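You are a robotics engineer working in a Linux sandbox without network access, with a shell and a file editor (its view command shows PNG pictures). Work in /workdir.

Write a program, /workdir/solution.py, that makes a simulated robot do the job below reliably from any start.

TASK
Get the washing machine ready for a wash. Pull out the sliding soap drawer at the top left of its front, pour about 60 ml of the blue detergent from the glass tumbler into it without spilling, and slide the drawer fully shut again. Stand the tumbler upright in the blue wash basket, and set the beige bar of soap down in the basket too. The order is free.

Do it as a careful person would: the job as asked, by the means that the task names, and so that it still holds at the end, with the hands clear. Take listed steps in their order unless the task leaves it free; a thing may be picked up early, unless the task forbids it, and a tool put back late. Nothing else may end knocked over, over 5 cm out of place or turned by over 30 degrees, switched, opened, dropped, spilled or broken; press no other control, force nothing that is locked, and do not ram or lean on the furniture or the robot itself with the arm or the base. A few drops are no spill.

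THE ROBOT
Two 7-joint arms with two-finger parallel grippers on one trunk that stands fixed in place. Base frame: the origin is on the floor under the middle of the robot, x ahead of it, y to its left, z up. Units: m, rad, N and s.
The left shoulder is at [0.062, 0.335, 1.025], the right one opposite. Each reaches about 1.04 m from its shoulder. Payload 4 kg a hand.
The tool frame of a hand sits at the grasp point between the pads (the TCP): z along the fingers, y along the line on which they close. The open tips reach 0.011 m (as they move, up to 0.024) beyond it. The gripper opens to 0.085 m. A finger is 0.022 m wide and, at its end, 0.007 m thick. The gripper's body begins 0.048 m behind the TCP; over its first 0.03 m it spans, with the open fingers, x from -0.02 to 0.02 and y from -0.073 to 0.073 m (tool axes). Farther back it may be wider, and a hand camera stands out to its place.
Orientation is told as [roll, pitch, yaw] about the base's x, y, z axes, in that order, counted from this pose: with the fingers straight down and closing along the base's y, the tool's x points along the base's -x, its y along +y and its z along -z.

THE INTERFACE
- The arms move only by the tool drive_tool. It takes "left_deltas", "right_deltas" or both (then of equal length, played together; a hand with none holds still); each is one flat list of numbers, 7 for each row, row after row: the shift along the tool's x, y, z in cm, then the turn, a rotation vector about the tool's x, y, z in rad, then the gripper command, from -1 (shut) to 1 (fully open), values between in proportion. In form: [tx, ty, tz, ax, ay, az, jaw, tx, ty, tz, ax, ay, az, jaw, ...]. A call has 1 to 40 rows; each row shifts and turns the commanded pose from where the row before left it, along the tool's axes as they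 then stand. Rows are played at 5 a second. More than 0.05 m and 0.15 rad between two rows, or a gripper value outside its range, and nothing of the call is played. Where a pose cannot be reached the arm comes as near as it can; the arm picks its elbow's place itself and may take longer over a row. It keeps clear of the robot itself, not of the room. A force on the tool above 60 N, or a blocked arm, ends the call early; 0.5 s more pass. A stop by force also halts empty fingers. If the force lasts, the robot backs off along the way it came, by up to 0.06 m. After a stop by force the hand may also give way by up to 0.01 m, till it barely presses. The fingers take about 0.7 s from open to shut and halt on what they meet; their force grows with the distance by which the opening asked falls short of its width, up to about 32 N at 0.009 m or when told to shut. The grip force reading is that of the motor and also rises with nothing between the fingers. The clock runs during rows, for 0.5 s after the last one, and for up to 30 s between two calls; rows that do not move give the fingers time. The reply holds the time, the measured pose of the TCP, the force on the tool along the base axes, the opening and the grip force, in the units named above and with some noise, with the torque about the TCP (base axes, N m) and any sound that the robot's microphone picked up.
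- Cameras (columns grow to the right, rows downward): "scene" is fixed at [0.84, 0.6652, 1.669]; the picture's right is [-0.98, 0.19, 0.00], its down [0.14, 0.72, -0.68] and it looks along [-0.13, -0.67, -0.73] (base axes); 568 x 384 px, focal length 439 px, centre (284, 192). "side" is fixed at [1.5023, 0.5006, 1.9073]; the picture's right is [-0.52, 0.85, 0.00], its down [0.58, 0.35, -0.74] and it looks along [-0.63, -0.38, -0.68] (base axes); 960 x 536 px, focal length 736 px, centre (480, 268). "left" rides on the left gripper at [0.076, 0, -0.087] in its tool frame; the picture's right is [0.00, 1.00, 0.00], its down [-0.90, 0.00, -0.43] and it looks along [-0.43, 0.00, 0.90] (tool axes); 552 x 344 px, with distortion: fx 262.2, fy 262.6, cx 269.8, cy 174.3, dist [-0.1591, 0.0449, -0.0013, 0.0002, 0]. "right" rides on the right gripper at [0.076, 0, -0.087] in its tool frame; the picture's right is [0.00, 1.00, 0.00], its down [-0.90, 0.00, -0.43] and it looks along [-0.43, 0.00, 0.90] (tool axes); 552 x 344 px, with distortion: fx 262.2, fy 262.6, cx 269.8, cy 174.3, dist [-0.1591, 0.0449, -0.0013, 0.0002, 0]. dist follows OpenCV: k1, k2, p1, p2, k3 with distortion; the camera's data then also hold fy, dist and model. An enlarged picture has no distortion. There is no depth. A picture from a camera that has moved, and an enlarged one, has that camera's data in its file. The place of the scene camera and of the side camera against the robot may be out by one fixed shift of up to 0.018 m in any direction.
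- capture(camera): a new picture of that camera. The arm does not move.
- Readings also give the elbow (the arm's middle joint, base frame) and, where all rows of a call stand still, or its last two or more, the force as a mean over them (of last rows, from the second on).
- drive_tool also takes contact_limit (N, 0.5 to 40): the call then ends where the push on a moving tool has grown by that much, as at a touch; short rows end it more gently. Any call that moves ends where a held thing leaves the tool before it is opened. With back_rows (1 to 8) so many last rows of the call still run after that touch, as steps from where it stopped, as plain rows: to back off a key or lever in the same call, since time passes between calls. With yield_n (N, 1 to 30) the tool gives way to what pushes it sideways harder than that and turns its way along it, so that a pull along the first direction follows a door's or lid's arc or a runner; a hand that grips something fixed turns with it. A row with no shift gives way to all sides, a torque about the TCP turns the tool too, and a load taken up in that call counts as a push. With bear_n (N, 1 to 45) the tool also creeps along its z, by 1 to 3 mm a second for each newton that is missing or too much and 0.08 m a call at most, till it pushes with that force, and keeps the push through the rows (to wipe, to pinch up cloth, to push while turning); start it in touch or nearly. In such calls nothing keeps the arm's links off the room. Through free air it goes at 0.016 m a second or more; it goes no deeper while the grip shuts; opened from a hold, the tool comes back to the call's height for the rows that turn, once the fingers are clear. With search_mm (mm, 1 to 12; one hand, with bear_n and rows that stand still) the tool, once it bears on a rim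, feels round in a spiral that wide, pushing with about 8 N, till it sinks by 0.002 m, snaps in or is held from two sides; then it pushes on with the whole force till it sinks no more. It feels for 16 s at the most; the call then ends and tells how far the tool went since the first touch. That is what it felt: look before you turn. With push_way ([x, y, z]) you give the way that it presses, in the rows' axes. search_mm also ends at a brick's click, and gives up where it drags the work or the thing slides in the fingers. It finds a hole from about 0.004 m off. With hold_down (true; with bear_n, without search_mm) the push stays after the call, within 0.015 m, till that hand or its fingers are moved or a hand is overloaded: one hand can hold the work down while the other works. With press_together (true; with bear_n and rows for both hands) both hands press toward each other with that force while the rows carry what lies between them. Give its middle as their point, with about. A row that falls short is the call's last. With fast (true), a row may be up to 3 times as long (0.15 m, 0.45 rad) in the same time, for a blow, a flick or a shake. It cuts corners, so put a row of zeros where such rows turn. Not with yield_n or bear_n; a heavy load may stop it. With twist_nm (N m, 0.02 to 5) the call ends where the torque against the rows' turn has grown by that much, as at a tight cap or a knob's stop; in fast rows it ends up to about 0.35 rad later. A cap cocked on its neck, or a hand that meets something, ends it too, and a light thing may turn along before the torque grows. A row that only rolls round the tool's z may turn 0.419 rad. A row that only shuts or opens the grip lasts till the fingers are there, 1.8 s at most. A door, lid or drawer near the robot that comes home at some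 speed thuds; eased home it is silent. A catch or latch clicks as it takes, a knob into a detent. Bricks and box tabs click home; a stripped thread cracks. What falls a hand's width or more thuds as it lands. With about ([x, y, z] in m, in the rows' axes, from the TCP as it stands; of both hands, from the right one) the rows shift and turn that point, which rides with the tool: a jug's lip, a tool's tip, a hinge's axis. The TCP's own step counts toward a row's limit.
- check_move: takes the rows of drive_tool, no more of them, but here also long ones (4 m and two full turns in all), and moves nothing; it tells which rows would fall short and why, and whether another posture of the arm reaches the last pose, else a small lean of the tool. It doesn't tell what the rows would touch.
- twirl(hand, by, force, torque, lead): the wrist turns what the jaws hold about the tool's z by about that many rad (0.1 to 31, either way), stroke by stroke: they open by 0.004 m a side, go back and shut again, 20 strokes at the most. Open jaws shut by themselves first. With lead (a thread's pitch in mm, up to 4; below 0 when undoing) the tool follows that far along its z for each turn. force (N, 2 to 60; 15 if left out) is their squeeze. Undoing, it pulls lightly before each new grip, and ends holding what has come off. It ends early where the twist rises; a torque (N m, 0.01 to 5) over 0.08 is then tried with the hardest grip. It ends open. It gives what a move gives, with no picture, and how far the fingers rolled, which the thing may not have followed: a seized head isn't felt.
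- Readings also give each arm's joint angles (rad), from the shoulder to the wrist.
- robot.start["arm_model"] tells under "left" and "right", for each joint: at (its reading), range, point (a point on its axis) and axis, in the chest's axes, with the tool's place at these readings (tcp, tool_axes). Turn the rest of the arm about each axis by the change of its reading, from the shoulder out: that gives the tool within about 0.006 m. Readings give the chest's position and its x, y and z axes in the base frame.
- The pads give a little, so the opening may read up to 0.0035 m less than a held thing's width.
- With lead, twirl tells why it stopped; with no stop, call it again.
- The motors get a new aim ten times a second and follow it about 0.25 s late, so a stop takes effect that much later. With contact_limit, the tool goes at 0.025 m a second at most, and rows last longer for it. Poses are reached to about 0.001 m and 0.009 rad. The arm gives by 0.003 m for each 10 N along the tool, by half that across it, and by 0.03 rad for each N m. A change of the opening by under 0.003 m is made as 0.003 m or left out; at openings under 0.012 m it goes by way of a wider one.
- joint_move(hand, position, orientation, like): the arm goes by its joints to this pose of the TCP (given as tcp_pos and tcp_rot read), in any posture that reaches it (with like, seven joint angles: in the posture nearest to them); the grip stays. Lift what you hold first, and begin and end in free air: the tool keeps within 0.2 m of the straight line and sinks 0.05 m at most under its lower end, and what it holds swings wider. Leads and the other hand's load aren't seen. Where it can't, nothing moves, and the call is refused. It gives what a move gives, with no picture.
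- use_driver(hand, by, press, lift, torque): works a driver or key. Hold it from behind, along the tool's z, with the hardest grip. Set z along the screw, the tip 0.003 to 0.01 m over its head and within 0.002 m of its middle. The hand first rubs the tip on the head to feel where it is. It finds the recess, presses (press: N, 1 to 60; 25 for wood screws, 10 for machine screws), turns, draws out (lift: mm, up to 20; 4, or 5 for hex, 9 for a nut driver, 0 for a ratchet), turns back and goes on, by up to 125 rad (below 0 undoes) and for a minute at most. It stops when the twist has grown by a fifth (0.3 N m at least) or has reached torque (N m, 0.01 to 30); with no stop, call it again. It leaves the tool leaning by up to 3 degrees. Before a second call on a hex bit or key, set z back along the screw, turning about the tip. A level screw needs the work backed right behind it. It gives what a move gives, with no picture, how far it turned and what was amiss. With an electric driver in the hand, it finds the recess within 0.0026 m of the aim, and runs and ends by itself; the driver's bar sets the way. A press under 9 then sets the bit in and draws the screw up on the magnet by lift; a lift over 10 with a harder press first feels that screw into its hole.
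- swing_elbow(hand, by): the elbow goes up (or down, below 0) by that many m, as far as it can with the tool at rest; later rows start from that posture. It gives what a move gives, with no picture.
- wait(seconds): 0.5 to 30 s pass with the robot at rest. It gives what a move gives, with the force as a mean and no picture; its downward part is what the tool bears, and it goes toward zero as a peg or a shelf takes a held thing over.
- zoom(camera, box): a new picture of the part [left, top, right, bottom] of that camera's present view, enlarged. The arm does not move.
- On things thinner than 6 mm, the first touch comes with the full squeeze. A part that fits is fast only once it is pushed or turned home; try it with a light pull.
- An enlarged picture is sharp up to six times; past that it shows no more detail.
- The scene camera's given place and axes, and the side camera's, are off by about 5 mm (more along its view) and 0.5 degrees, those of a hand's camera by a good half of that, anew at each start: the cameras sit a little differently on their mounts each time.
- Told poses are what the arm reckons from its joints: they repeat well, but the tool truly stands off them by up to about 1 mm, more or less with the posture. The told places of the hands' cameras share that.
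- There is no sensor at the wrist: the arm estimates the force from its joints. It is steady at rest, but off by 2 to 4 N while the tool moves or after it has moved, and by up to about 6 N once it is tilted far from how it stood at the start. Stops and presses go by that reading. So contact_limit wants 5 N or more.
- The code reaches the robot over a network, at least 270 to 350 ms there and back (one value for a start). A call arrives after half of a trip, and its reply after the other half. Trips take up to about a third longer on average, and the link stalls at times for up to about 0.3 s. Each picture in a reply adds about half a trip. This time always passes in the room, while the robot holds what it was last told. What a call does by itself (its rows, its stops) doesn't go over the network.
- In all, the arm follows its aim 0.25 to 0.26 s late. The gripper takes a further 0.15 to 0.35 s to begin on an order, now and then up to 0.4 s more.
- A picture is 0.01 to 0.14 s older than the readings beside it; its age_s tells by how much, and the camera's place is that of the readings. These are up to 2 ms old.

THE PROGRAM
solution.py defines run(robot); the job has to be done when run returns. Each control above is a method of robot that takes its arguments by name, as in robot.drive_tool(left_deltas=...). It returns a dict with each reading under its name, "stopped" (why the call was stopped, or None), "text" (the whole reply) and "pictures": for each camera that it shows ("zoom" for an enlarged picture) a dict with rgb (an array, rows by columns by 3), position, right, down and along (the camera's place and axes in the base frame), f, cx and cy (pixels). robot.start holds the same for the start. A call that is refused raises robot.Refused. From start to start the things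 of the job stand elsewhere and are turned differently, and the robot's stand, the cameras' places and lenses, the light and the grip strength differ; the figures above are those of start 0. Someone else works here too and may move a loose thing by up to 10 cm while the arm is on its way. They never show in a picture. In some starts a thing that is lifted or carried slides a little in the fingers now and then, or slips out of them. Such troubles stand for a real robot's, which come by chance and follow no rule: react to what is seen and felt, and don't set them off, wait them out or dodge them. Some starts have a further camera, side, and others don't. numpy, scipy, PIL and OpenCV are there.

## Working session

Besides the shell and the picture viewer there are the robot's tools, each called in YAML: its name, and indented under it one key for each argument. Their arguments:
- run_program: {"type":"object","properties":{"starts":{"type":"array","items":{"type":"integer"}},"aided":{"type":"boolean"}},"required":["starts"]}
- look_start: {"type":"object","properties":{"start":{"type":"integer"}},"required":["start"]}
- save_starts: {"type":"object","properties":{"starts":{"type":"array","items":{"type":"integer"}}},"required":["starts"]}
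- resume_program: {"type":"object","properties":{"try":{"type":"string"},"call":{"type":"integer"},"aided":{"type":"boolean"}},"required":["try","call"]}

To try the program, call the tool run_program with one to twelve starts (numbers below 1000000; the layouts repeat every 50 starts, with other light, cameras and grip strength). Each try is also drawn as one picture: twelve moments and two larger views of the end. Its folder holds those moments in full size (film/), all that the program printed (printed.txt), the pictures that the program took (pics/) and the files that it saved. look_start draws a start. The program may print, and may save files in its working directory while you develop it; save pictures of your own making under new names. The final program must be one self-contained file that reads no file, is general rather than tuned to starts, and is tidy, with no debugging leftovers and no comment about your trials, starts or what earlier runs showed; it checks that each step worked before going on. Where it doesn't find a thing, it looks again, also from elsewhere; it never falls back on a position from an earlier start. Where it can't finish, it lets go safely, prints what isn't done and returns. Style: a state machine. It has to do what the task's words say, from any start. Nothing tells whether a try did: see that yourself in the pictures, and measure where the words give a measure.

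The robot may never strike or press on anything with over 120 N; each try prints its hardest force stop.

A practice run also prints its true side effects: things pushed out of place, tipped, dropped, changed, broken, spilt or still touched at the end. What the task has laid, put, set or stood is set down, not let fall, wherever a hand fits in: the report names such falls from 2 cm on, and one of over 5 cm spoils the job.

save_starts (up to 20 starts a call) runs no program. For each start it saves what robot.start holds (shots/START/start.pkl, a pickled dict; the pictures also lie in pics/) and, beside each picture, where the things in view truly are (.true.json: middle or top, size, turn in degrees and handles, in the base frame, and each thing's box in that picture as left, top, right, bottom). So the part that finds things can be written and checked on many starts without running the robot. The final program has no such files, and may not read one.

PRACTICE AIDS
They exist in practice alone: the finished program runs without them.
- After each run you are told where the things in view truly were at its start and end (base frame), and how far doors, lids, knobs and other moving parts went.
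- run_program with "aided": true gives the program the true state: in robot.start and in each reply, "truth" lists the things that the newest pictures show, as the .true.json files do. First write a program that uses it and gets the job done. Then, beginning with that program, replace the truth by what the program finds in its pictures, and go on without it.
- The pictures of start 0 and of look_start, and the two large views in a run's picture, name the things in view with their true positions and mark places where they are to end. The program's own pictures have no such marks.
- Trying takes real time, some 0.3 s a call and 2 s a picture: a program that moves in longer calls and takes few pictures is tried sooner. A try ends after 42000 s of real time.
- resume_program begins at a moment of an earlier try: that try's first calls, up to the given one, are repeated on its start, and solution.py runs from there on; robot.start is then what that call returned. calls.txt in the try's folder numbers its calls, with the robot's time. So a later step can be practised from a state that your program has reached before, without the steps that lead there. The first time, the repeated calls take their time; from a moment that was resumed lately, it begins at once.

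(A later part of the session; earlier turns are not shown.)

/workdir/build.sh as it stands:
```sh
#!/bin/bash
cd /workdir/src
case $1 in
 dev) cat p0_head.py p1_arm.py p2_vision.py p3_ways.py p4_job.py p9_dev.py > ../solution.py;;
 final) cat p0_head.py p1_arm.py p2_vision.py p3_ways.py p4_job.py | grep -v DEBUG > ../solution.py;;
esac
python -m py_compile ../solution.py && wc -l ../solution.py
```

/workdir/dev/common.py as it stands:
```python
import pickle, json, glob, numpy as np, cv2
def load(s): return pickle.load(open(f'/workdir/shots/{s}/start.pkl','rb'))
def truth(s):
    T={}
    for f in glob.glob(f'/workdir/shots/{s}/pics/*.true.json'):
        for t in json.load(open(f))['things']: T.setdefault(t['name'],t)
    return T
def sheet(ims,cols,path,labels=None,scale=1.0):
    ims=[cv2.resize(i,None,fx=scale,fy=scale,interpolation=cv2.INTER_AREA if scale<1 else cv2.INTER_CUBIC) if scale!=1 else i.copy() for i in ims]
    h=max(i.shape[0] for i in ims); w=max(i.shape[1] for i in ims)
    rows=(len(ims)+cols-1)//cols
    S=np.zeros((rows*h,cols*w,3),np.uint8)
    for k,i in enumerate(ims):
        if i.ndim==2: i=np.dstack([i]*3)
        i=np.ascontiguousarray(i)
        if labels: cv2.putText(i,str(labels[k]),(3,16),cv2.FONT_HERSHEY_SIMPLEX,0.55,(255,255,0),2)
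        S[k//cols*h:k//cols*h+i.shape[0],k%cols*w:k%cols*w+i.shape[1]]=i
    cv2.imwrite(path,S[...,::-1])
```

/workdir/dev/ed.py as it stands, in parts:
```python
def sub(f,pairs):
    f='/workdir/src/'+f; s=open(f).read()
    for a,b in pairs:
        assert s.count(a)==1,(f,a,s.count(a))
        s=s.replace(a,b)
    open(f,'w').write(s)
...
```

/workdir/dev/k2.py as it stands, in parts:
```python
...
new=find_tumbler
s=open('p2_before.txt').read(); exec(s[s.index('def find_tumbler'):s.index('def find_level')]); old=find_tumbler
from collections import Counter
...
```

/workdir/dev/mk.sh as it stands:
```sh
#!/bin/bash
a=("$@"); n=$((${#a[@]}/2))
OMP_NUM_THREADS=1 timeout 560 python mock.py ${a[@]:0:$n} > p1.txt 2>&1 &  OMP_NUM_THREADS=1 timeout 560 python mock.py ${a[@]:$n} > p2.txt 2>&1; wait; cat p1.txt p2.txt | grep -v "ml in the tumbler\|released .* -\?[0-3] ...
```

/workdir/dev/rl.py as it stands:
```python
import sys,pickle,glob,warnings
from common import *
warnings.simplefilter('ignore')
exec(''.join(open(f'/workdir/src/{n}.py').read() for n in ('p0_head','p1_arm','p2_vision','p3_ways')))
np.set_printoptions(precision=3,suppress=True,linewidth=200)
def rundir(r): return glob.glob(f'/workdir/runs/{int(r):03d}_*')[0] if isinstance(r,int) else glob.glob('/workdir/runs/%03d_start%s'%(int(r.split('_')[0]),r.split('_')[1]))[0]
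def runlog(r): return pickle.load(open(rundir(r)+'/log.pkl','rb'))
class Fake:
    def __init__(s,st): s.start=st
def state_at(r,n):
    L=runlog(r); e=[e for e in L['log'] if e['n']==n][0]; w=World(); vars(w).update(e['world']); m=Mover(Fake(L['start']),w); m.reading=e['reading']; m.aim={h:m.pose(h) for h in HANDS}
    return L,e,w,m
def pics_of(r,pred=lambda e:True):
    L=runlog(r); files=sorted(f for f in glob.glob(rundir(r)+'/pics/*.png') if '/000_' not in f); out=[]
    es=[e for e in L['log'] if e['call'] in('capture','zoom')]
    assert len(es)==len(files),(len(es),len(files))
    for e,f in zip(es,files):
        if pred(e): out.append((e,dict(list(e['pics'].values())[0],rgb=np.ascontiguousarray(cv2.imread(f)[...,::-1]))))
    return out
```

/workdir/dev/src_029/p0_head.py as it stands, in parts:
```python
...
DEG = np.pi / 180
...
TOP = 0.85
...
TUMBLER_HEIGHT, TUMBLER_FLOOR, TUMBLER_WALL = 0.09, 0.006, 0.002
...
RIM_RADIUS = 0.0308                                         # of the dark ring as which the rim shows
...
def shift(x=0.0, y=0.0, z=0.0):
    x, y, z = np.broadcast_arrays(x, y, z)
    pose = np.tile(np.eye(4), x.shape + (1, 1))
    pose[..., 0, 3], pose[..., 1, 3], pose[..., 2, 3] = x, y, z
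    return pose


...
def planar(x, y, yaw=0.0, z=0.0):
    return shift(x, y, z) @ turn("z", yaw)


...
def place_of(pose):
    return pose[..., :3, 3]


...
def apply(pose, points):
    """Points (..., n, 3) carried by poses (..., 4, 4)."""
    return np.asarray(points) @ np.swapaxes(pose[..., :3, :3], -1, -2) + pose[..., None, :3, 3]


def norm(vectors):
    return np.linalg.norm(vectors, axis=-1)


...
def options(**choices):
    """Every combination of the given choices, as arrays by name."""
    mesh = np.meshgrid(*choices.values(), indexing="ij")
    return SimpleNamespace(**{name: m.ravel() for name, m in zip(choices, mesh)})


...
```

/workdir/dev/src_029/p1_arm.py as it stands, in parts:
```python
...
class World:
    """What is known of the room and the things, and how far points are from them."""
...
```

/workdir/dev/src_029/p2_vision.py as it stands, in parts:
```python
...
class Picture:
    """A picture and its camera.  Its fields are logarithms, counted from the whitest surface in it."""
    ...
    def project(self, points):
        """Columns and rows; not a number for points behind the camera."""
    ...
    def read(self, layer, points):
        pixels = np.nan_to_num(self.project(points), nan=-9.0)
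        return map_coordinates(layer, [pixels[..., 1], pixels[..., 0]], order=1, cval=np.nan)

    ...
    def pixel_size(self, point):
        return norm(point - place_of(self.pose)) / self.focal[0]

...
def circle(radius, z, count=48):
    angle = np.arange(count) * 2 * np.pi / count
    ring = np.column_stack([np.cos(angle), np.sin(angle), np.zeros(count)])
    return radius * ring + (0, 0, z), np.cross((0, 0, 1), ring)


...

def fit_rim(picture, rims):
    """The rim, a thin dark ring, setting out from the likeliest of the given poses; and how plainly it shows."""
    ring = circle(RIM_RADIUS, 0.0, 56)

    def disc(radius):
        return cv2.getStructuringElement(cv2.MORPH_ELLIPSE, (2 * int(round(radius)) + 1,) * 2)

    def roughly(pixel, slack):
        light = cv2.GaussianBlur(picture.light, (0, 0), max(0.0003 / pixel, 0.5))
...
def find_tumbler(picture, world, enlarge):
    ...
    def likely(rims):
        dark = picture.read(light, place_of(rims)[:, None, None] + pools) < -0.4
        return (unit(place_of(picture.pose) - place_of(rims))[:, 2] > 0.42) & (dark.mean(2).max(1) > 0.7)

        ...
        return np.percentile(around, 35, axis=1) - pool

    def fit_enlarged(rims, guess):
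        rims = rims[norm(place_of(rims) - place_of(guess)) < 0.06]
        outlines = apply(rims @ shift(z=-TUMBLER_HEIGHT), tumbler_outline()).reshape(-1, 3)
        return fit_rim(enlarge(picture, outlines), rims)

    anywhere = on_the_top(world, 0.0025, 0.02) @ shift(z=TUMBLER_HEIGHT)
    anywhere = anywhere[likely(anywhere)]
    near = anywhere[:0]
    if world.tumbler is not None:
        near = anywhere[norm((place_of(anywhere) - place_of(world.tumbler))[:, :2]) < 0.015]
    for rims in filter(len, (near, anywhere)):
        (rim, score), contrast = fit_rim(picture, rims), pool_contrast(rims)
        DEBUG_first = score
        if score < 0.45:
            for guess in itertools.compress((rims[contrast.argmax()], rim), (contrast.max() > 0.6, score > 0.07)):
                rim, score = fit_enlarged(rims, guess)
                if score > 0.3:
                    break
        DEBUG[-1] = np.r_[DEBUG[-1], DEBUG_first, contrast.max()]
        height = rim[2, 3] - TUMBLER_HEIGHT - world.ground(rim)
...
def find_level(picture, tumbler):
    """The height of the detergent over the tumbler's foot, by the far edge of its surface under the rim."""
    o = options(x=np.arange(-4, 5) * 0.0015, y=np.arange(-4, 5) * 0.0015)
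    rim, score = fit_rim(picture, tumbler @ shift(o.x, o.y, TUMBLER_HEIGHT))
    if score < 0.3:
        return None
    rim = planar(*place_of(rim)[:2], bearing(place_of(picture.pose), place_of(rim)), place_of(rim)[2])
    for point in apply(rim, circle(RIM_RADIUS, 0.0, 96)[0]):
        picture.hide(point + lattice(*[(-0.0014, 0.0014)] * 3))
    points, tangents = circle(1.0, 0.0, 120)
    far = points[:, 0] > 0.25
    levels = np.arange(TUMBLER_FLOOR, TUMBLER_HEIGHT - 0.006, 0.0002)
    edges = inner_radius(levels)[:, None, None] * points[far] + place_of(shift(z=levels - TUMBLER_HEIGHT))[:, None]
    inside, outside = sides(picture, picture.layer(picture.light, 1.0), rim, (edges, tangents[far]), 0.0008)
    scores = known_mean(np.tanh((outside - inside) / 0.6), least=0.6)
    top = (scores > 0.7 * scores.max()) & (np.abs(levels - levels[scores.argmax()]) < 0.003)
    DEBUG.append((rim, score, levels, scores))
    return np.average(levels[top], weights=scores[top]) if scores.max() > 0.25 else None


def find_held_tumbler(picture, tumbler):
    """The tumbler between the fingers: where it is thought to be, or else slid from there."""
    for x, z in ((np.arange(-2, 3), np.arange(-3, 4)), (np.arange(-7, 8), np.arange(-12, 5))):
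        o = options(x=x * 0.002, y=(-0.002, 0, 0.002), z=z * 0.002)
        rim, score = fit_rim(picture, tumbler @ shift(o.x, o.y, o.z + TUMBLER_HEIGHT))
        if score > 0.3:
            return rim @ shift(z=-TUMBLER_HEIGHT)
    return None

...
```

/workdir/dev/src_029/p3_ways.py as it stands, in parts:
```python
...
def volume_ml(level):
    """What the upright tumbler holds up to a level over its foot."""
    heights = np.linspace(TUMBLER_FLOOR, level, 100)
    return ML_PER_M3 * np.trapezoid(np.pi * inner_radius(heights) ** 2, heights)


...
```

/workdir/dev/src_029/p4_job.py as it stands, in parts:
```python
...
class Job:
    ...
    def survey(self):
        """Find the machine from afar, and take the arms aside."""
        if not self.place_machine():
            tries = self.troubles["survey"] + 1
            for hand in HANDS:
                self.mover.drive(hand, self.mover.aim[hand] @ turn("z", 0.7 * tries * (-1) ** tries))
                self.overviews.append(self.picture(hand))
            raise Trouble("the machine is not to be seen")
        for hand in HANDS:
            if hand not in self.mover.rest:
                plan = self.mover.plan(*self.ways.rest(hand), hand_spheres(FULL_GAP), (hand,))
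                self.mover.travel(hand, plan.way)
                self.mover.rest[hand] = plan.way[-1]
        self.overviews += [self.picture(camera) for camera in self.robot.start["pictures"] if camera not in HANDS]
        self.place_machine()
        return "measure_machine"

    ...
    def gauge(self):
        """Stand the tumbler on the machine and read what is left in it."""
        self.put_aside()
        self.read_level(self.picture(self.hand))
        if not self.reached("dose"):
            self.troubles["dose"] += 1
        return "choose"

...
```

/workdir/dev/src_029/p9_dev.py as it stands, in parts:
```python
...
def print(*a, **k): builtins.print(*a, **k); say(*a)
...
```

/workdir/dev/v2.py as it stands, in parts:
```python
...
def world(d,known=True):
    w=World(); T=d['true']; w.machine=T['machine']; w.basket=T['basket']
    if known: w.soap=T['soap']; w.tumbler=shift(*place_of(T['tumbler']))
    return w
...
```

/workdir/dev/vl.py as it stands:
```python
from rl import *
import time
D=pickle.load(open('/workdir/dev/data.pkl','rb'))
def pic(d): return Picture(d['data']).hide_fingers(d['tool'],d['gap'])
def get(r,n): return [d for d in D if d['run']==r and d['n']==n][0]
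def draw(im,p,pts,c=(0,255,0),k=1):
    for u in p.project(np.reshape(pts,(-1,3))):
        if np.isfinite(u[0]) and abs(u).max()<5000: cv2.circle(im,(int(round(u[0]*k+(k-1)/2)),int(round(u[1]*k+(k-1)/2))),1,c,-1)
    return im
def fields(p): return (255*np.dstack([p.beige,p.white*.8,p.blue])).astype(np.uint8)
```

View /workdir/dev/a.png

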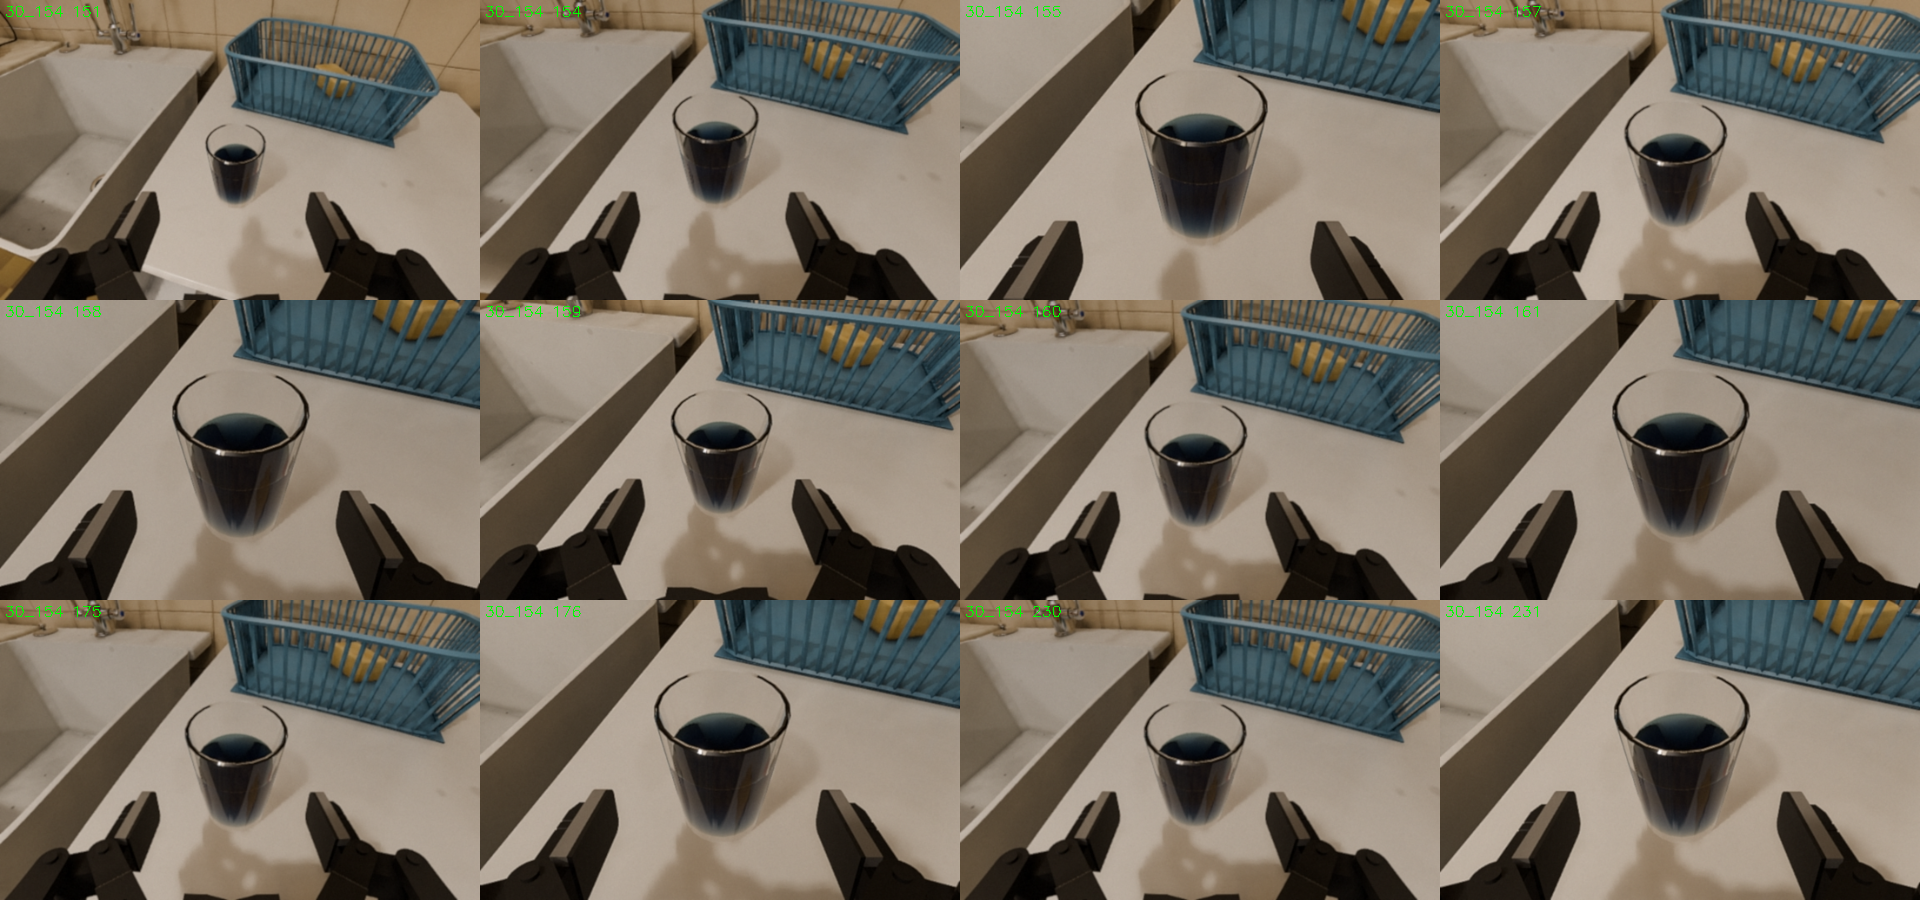

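```bash
cd /workdir/dev && cat > k3.py <<'E'
from rl import *
import json
def load(f):
    d=json.load(open(f[:-4]+'.json')); d['rgb']=np.ascontiguousarray(cv2.imread(f)[...,::-1]); return d
t=shift(0.86,0.091,TOP)
for n in (151,154,155,157,158,160,161,175,176,180,181,194,195,212,213,230,231):
    f=glob.glob(f'/workdir/runs/030_start154/pics/{n}_*.png')[0]; p=Picture(load(f))
    o=options(x=np.arange(-6,7)*.0025,y=np.arange(-6,7)*.0025)
    rim,s=fit_rim(p,t@shift(o.x,o.y,TUMBLER_HEIGHT))
    print(f.split('/')[-1],round(s,2),(1000*(place_of(rim)-place_of(t)-(0,0,.09))).round(1))
E
python k3.py; cat t1.py; cat h1.py; cat h2.py
```

```text
151_left.png 0.51 [-0.1  1.  -8.9]
154_left.png 0.43 [ 0.9  0.6 -9.5]
155_zoom.png 0.46 [ 1.1  0.6 -9.8]
157_left.png 0.11 [-10.5   3.   -0.2]
158_zoom.png 0.12 [-10.6   3.   -0.1]
160_left.png 0.22 [-7.4 10.1  1.1]
161_zoom.png 0.0 [-15.7  -8.    0.1]
175_left.png 0.15 [-20.2   5.    8.1]
176_zoom.png 0.0 [-15.9  -7.7   0.2]
180_left.png 0.21 [-7.   9.9  0.9]
181_zoom.png 0.0 [-15.5  -8.4  -0.3]
194_left.png 0.22 [-7.1 10.   1. ]
195_zoom.png 0.2 [-21.1   5.3   9. ]
212_left.png 0.22 [-7.1 10.2  1.1]
213_zoom.png 0.19 [-20.5   5.1   8.1]
230_left.png 0.11 [-9.7  2.6 -0.8]
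231_zoom.png 0.2 [-20.9   5.    8.4]
"""first candidate (before any enlarged look) for the tumbler: old ranking against pool ranking"""
from vl import *
items=[]
seen=set()
for d in D:
    if d['call']!='capture' or d['held'] or d['world']['machine'] is None or d['true'].get('tumbler') is None: continue
    items.append((f"{d['run']}#{d['n']}",d,d['true']['tumbler']))
w93=[e for e in runlog('21_93')['log'] if e['n']==18][0]['world']
for f in('014_right','024_left','032_right','037_right','047_left','091_right'):
    j=json.load(open(f'/workdir/runs/020_start93/pics/{f}.json')); j['rgb']=cv2.imread(f'/workdir/runs/020_start93/pics/{f}.png')[...,::-1]
    items.append(('93 '+f,dict(data=j,tool=shift(z=-5),gap=.085,world=w93),shift(.641,.181,TOP)))
out=[]
for name,d,t in items[int(sys.argv[1])::2]:
    p=pic(d); w=World(); vars(w).update(d['world'])
    if np.isfinite(p.read(p.layer(p.light),apply(t,tumbler_outline()[24:]))).mean()<.8: continue
    sight=place_of(p.pose)-place_of(t)-(0,0,.09)
    if norm(sight)<.25 or unit(sight)[2]<.45: continue
    light=p.layer(p.light,1); pools=np.array([circle(0.014, z, 8)[0] for z in (0.018, 0.028, 0.038, 0.048)])
    rims=on_the_top(w,0.0025,0.02)@shift(z=TUMBLER_HEIGHT)
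    v=p.read(light,place_of(rims)[:,None,None]+pools-(0,0,TUMBLER_HEIGHT))
    ok=(unit(place_of(p.pose)-place_of(rims))[:,2]>.42)&((v<-.5).mean(2).max(1)>.7); rims,v=rims[ok],v[ok]
    def err(rs):
        r,s=fit_rim(p,rs); return norm((place_of(r)-place_of(t))[:2]),s
    around=np.nan_to_num(p.read(light,place_of(rims)[:,None]+circle(.055,.03-TUMBLER_HEIGHT,12)[0]),nan=-2)
    pool=np.nan_to_num(v,nan=0).max(2).min(1)
    blob=np.sort(around,1)[:,4]-pool
    out.append((name,norm(sight),w.in_basket(t),*err(rims),*err(rims[blob>=.75*blob.max()]),*err(rims[blob>=.55*blob.max()]),blob.max()))
pickle.dump(out,open(f't1_{sys.argv[1]}.pkl','wb'))
from rl import *
import time
def climb(score, pose, x=0.0, y=0.0, z=0.0, yaw=0.0, pitch=0.0, halvings=3):
    steps = dict(x=x, y=y, z=z, yaw=yaw, pitch=pitch)
    o = options(**{name: (0.0, -step, step) if step else (0.0,) for name, step in steps.items()})
    for size in 0.5 ** np.arange(halvings + 1):
        moves = shift(size * o.x, size * o.y, size * o.z) @ turn("z", size * o.yaw) @ turn("y", size * o.pitch)
        for _ in range(10):
            scores = score(pose @ moves)
            pose = pose @ moves[scores.argmax()]
            if not scores.argmax():
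                break
    return pose, scores.max()
exec(open('/workdir/src/p2_vision.py').read().split('def fit_rim')[1].join(['def fit_rim','']).split('def find_tumbler')[0])
H=[h for h in pickle.load(open('held.pkl','rb')) if h['held']['name']=='tumbler']
runs=sorted({h['run'] for h in H}); runs=runs[int(sys.argv[1])::2]
RI,RO,S=[float(a) for a in sys.argv[2:5]]
W=np.r_[np.ones(48),0.5*np.ones(48)]
def band_score(picture, reach, pixel):
    layer = cv2.GaussianBlur(picture.light,(0,0),max(0.5*reach/pixel,0.6))
    ring=joined(circle(RI,0,48),circle(RO,0,48))
    def score(poses):
        return known_mean(np.tanh(np.abs(np.subtract(*sides(picture,layer,poses,ring,reach)))/S),W,least=0.8)
    return score
def fit(p,t):
    pixel=p.pixel_size(place_of(t@shift(z=TUMBLER_HEIGHT)))
    rim,s0=fit_rim(p,(lambda o:t@shift(o.x,o.y,o.z+TUMBLER_HEIGHT))(options(x=np.arange(-7,8)*0.002, y=(-0.002, 0, 0.002), z=np.arange(-10,5)*0.002)))
    o = options(x=np.arange(-5,6)*0.001, z=np.arange(-5,6)*0.001, pitch=np.arange(-9,10)*2.5*DEG)
    rims=rim@shift(o.x,0,o.z)@turn('y',o.pitch)
    sc=band_score(p,0.0007,pixel)
    fits=[climb(sc,r,0.0006,0.0006,0.0006,pitch=1*DEG,halvings=1) for r in best_apart(rims,in_batches(sc,rims),6,0.002,4*DEG)]
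    sc=band_score(p,0.0004,pixel)
    fits=[climb(sc,r,0.0004,0.0004,0.0004,pitch=0.7*DEG,halvings=1) for r,_ in fits]
    return max(fits,key=lambda f:f[1])+(rim,s0)
R=[]
for h in H:
    if h['run'] not in runs: continue
    p=Picture(h['data']).hide_fingers(h['tool'],h['gap']); t=h['tool']@inv(h['held']['grip'])
    t0=time.time(); rim,s,rim0,s0=fit(p,t); dt=time.time()-t0
    R.append(dict({k:v for k,v in h.items() if k!='data'},rim=inv(h['tool'])@rim,score=s,dt=dt,rim0=inv(h['tool'])@rim0,s0=s0))
pickle.dump(R,open(f'h1_{sys.argv[1]}.pkl','wb'))
from rl import *
import re
R=sum((pickle.load(open(f'h1_{i}.pkl','rb')) for i in (0,1)),[])
print(np.mean([r['dt'] for r in R]))
for run in sorted({r['run'] for r in R}):
    txt=open(rundir(run)+'/printed.txt').read(); doses=[m for m in re.findall(r'(\d+) ml poured',txt) if m!='0']
    line=''; 
    for r in [r for r in R if r['run']==run]:
        first='take' in r['stack'] and 'check_grip' not in r['stack']
        if first:
            ref=r['rim']; d=r['held']['grip']@ref; line+=f" | [{np.arctan2(d[0,2],d[2,2])/DEG:.0f}]"
        else:
            d=inv(ref)@r['rim']; line+=f" {r['state'][0] if r['state']=='pour' else ''}{np.arctan2(d[0,2],d[2,2])/DEG:.0f}"+(lambda t:f"({t[0]:.0f},{t[2]:.0f})" if np.hypot(t[0],t[2])>3 else '')(1000*(place_of(r['rim'])-place_of(ref)))+('?' if r['score']<.4 else '')
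    print(run,','.join(doses),line.replace('-0','0'))
```

```bash
cd /workdir/dev && cat > k4.py <<'E'
from rl import *
import json
def load(f):
    d=json.load(open(f[:-4]+'.json')); d['rgb']=np.ascontiguousarray(cv2.imread(f)[...,::-1]); return d
t=shift(0.86,0.091,TOP); ims=[]
for n in (151,154,157,158,160,175,194,230):
    f=glob.glob(f'/workdir/runs/030_start154/pics/{n}_*.png')[0]; d=load(f); p=Picture(d)
    o=options(x=np.arange(-2,3)*.001,y=np.arange(-2,3)*.001,z=np.arange(-2,3)*.001)
    rim,s=fit_rim(p,t@shift(o.x+.001,o.y+.0006,o.z+TUMBLER_HEIGHT-.0095))
    o=options(x=np.arange(-6,7)*.0025,y=np.arange(-6,7)*.0025)
    rim2,s2=fit_rim(p,t@shift(o.x,o.y,TUMBLER_HEIGHT))
    print(f.split('/')[-1],round(s,2),(1000*(place_of(rim)-place_of(t)-(0,0,.09))).round(1), 'dist',norm(place_of(rim)-place_of(p.pose)).round(3))
    c=p.project(place_of(rim)); r=1.6*.033/p.pixel_size(place_of(rim)); k=400/(2*r)
    M=np.array([[k,0,200-k*c[0]],[0,k,200-k*c[1]]]); im=cv2.warpAffine(d['rgb'],M,(400,400),flags=cv2.INTER_CUBIC)
    for R,col in ((rim,(0,255,0)),(rim2,(255,0,0))):
        for u in p.project(apply(R,circle(RIM_RADIUS,0,28)[0])): cv2.circle(im,tuple((M@[*u,1]).round().astype(int)),1,col,-1)
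    ims.append(im)
cv2.imwrite('a.png',np.vstack([np.hstack(ims[:4]),np.hstack(ims[4:])])[...,::-1])
E
python k4.py
```

```text
151_left.png 0.51 [-0.1  1.  -8.9] dist 0.24
154_left.png 0.43 [ 0.9  0.6 -9.5] dist 0.17
157_left.png 0.57 [ 0.4  0.9 -8.9] dist 0.143
158_zoom.png 0.58 [ 0.3  0.9 -9. ] dist 0.143
160_left.png 0.57 [ 0.4  0.9 -8.9] dist 0.143
175_left.png 0.57 [ 0.4  0.9 -9. ] dist 0.142
194_left.png 0.56 [ 0.6  1.  -9.1] dist 0.142
230_left.png 0.56 [ 0.4  0.9 -8.8] dist 0.142
```

View /workdir/dev/a.png

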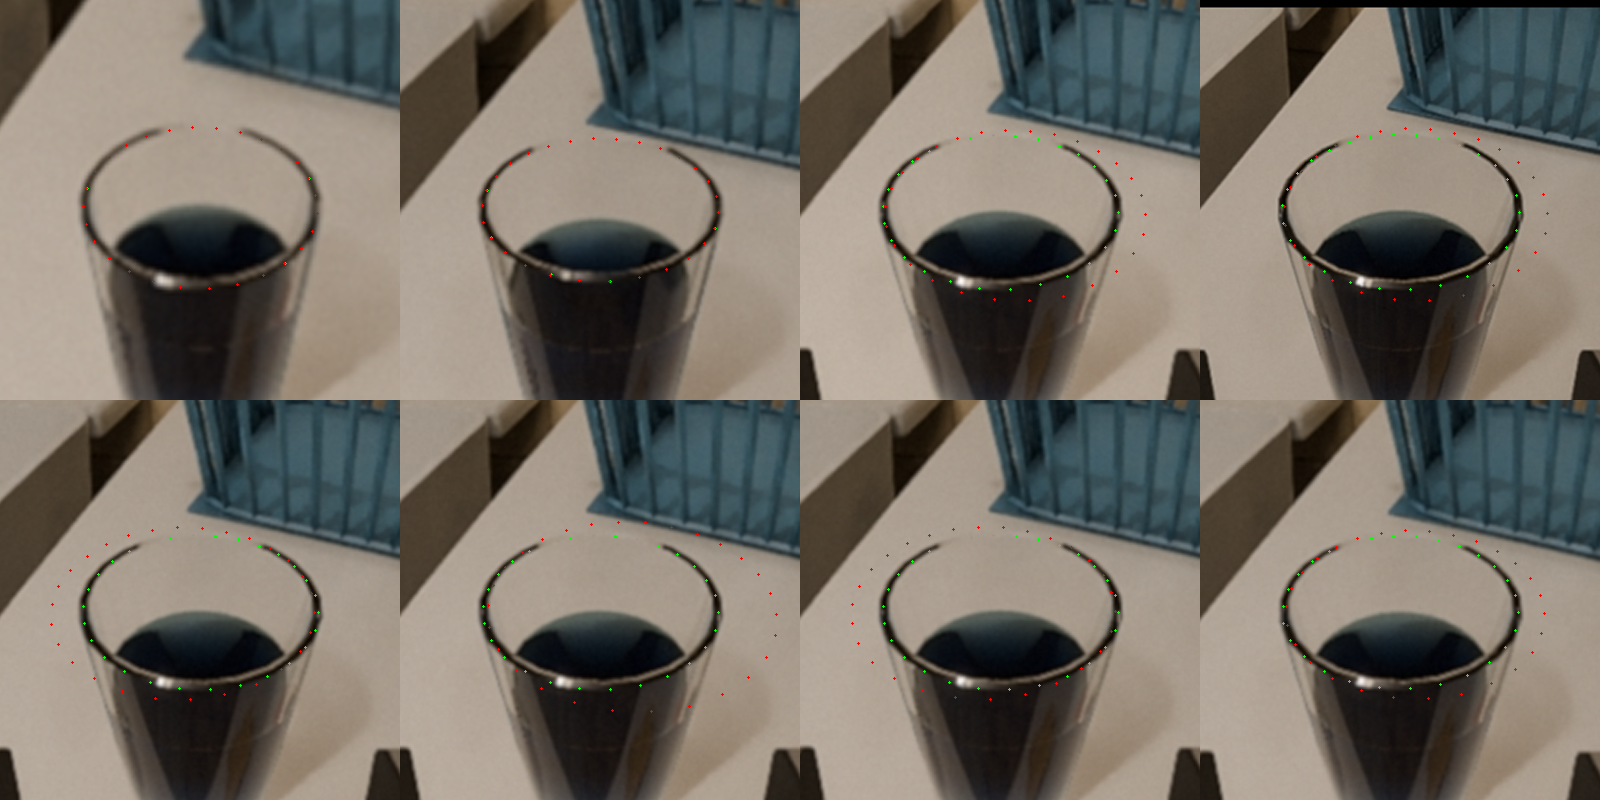

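```bash
cd /workdir/dev && cp ../src/p2_vision.py p2_before.txt && python - <<'E'
from ed import *
sub('p2_vision.py',[
('''def fit_rim(picture, rims):''','''def rims_near(tumbler, reach, step):
    """Poses round that of a tumbler's rim, at several heights because the camera's place is inexact."""
    across = np.arange(-reach, reach + step / 2, step)
    o = options(x=across, y=across, z=np.arange(-4, 5) * 0.003)
    return tumbler @ shift(o.x, o.y, TUMBLER_HEIGHT + o.z)


def fit_rim(picture, rims):'''),
('''    anywhere = anywhere[likely(anywhere)]
    near = anywhere[:0]
    if world.tumbler is not None:
        near = anywhere[norm((place_of(anywhere) - place_of(world.tumbler))[:, :2]) < 0.015]
    for rims in filter(len, (near, anywhere)):
''','''    regions = [anywhere] if world.tumbler is None else [rims_near(world.tumbler, 0.0125, 0.0025), anywhere]
    for rims in filter(len, (region[likely(region)] for region in regions)):
'''),
('''    o = options(x=np.arange(-4, 5) * 0.0015, y=np.arange(-4, 5) * 0.0015)
    rim, score = fit_rim(picture, tumbler @ shift(o.x, o.y, TUMBLER_HEIGHT))
''','''    rim, score = fit_rim(picture, rims_near(tumbler, 0.006, 0.0015))
''')])
E
grep -n "def stand" -A 14 ../src/p1_arm.py ../src/p3_ways.py | head -30
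cat > k5.py <<'E'
from vl import *
new,newl=find_tumbler,find_level
s=open('p2_before.txt').read(); exec(s[s.index('def find_tumbler'):s.index('def find_held_tumbler')]); old,oldl=find_tumbler,find_level
from collections import Counter
C=Counter(); part=int(sys.argv[-1]); T=Counter(); dd=[]
items=[d for d in D if d['call']=='capture' and not d['held'] and d['state']!='measure_machine' and d['true'].get('tumbler') is not None and d['world']['machine'] is not None and d['world']['tumbler'] is not None]
for d in items[part::2][::int(sys.argv[1])]:
    p=pic(d); w=World(); vars(w).update(d['world']); t=d['true']['tumbler']
    res=[]; xs=[]
    for f in (old,new):
        t0=time.time(); x=f(p,w,lambda p,x:p); T[f is new]+=time.time()-t0; xs.append(x)
        res.append('none' if x is None else 'hit' if norm(place_of(x)-place_of(t))<.015 else 'else')
    C[tuple(res)]+=1
    if res==['hit','hit']: dd.append(1000*norm(place_of(xs[0])-place_of(xs[1])))
    if res[0]!=res[1]: print(d['run'],d['n'],d['state'],res,round(norm(place_of(p.pose)-place_of(t)),2))
print(C,T,np.percentile(dd,[50,90,99,100]).round(1))
dl=[]
for d in [d for d in D if d['call']=='zoom' and 'read_level' in d['stack'] and 'find_tumbler' not in d['stack']][part::2]:
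    p=pic(d); a,b=(f(p,d['world']['tumbler']) for f in (oldl,newl))
    if a is None or b is None: print('level',d['run'],d['n'],a,b)
    else: dl.append(volume_ml(b)-volume_ml(a))
print('level diff',len(dl),np.percentile(dl,[0,10,50,90,100]).round(1))
E
./par.sh k5.py 1
```

```text
../src/p1_arm.py:152:    def stand(self, name, pose):
../src/p1_arm.py-153-        """Note that a thing stands under this pose."""
../src/p1_arm.py-154-        setattr(self, name, planar(*place_of(pose)[:2], yaw_of(pose) if name == "soap" else 0.0, self.ground(pose)))
../src/p1_arm.py-155-
../src/p1_arm.py-156-    def things_distance(self, points, skip=()):
../src/p1_arm.py-157-        near = np.full(points.shape[:-1], 1.0)
../src/p1_arm.py-158-        if self.basket is not None:
../src/p1_arm.py-159-            near = np.minimum(near, self.basket_distance(points)[0])
../src/p1_arm.py-160-        if self.soap is not None and "soap" not in skip:
../src/p1_arm.py-161-            x, y, z = self.soap_size
../src/p1_arm.py-162-            local = apply(inv(self.soap), points)
../src/p1_arm.py-163-            near = np.minimum(near, box_distance(local, (-x / 2, -y / 2, 0), (x / 2, y / 2, z)))
../src/p1_arm.py-164-        if self.tumbler is not None and "tumbler" not in skip:
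../src/p1_arm.py-165-            local = points - place_of(self.tumbler)
../src/p1_arm.py-166-            out = np.stack([norm(local[..., :2]) - TUMBLER_RADII[1], local[..., 2] - TUMBLER_HEIGHT], -1)
Counter({('hit', 'hit'): 125, ('none', 'none'): 108}) Counter({False: 126.39701914787292, True: 97.82663869857788}) [0.1 0.2 2.  5.3]
level 11_2 58 0.059370501820367697 None
level 12_1 103 0.050536679151767114 None
level 12_7 111 0.05159066411606336 None
level 12_31 46 0.054919495935033126 None
level 12_48 105 0.058832186602720146 None
level 15_50 68 0.052525571809958975 None
level 15_53 108 0.05578028193130835 None
level 15_55 66 0.05367428296536394 None
level 15_64 126 0.056366818434315805 None
level 15_81 91 0.05394106100361419 None
level 15_98 96 0.052504888601684355 None
level 16_51 59 0.049071071330123076 None
level 16_56 66 0.0596716677549789 None
level 16_56 155 0.031336144473132765 None
level 16_58 142 0.02109634159836713 None
level 16_60 113 0.025389255753278522 None
level 16_62 119 0.029083001828071244 None
level 16_71 125 0.05666421632483531 None
level 16_87 64 0.05111329722930202 None
level 18_52 87 0.05006798856265761 None
level 18_54 66 0.06055338640916802 None
level 18_57 113 0.03661202250627177 None
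level 18_59 101 0.036188394160378674 None
level 18_61 151 0.026891041769081123 None
level 18_63 106 0.021890533948460297 None
level 18_65 103 0.0323028126646529 None
level 18_67 67 0.05816183233277343 None
level 18_68 69 0.061578918278211374 None
Traceback (most recent call last):
  File "/workdir/dev/k5.py", line 22, in <module>
    print('level diff',len(dl),np.percentile(dl,[0,10,50,90,100]).round(1))
                               ~~~~~~~~~~~~~^^^^^^^^^^^^^^^^^^^^^
IndexError: index -1 is out of bounds for axis 0 with size 0
Counter({('hit', 'hit'): 135, ('none', 'none'): 97}) Counter({False: 117.95203375816345, True: 87.90694499015808}) [0.1 0.2 2.1 2.9]
level 11_2 90 0.03538671887571581 None
level 12_1 135 0.0324324508936791 None
level 12_7 143 0.0344250911766174 None
level 12_31 78 0.0338944474585507 None
level 12_48 137 0.03367711472363249 None
level 15_50 102 0.025578159494758803 None
level 15_53 142 0.02837886710378846 None
level 15_55 100 0.026583478561260473 None
level 15_64 160 0.03126397444352869 None
level 15_81 125 0.028013767129899288 None
level 15_98 132 0.026603688731292482 None
level 16_51 94 0.021390942674761406 None
level 16_56 100 0.03813567829491307 None
level 16_58 108 0.04865505572492451 None
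level 16_60 79 0.05187438753545269 None
level 16_62 85 0.05507661326634021 None
level 16_69 99 0.03464776623162198 None
level 16_71 159 0.030742989116874196 None
level 16_87 98 0.024186842969800063 None
level 18_52 121 0.021805488086587048 None
level 18_54 102 0.034868572197888054 None
level 18_59 67 0.060276155811143 None
level 18_61 109 0.02996038113657989 None
level 18_63 72 0.04933799137807075 None
level 18_65 69 0.0572652624763866 None
level 18_66 118 0.022015034496855223 None
level 18_67 101 0.03213267800195963 None
level 18_68 105 0.037398220479650836 None
Traceback (most recent call last):
  File "/workdir/dev/k5.py", line 22, in <module>
    print('level diff',len(dl),np.percentile(dl,[0,10,50,90,100]).round(1))
                               ~~~~~~~~~~~~~^^^^^^^^^^^^^^^^^^^^^
IndexError: index -1 is out of bounds for axis 0 with size 0
```

```bash
cd /workdir/dev && cat > k6.py <<'E'
from vl import *
import json
new,newl=find_tumbler,find_level
s=open('p2_before.txt').read(); exec(s[s.index('def find_tumbler'):s.index('def find_held_tumbler')]); old,oldl=find_tumbler,find_level
dl=[]
for d in [d for d in D if d['call']=='zoom' and 'read_level' in d['stack'] and 'find_tumbler' not in d['stack']]:
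    a,b=(f(pic(d),d['world']['tumbler']) for f in (oldl,newl))
    if a is None or b is None: print('level',d['run'],d['n'],a,b)
    else: dl.append(volume_ml(b)-volume_ml(a))
print('level diff',len(dl),np.percentile(dl,[0,10,50,90,100]).round(1))
def load(f):
    d=json.load(open(f[:-4]+'.json')); d['rgb']=np.ascontiguousarray(cv2.imread(f)[...,::-1]); return d
w=World(); w.machine=planar(0.7389,0.0955,-45*DEG+90*DEG); w.tumbler=shift(0.861,0.0916,TOP)
for n in (151,154,157,160,175,180,194,198,212,216,230):
    f=glob.glob(f'/workdir/runs/030_start154/pics/{n}_*.png')[0]; out=[]
    for g in (old,new):
        x=g(Picture(load(f)),w,lambda p,x:p); out.append(None if x is None else place_of(x).round(4)[:2])
    print(n,*out)
E
timeout 560 python k6.py
```

```text
level diff 56 [-0.4 -0.1  0.   0.   0.2]
151 [0.86  0.092] [0.86  0.092]
154 [0.861 0.092] [0.861 0.092]
157 None [0.86  0.092]
160 None [0.86  0.092]
175 None [0.86  0.092]
180 None [0.86  0.092]
194 None [0.861 0.092]
198 None [0.861 0.092]
212 None [0.861 0.092]
216 None [0.861 0.092]
230 None [0.86  0.092]
```

```bash
cd /workdir/dev && timeout 550 ./mk.sh 0 2:move 3:slip 4:slide 5:far 2>&1 | tail -20 | cut -c1-200; cd /workdir && ./build.sh final && grep -c DEBUG solution.py; awk 'length>120' solution.py | wc -l; diff dev/final_029.py solution.py
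```

```text
== 0
  calls 95 ml 60 drawer 0.000 in True True 6s
== 2:move
  ! moved basket
  calls 101 ml 60 drawer 0.000 in True True 9s
== 3:slip
  ! slip tumbler 0.023
  released tumbler 23 mm up
take_to_pour: the tumbler has slipped from the fingers
  calls 113 ml 60 drawer 0.000 in True True 7s
== 4:slide
  ! slide tumbler 0.023
take_to_pour: the tumbler has slid in the fingers
  calls 113 ml 60 drawer 0.000 in True True 8s
== 5:far
  ! far
pour: the tumbler has slid in the fingers
  calls 113 ml 60 drawer 0.000 in True True 7s
2003 ../solution.py
0
0
974a975,981
> def rims_near(tumbler, reach, step):
>     """Poses round that of a tumbler's rim, at several heights because the camera's place is inexact."""
>     across = np.arange(-reach, reach + step / 2, step)
>     o = options(x=across, y=across, z=np.arange(-4, 5) * 0.003)
>     return tumbler @ shift(o.x, o.y, TUMBLER_HEIGHT + o.z)
> 
> 
1029,1033c1036,1037
<     anywhere = anywhere[likely(anywhere)]
<     near = anywhere[:0]
<     if world.tumbler is not None:
<         near = anywhere[norm((place_of(anywhere) - place_of(world.tumbler))[:, :2]) < 0.015]
<     for rims in filter(len, (near, anywhere)):
---
>     regions = [anywhere] if world.tumbler is None else [rims_near(world.tumbler, 0.0125, 0.0025), anywhere]
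>     for rims in filter(len, (region[likely(region)] for region in regions)):
1048,1049c1052
<     o = options(x=np.arange(-4, 5) * 0.0015, y=np.arange(-4, 5) * 0.0015)
<     rim, score = fit_rim(picture, tumbler @ shift(o.x, o.y, TUMBLER_HEIGHT))
---
>     rim, score = fit_rim(picture, rims_near(tumbler, 0.006, 0.0015))
```

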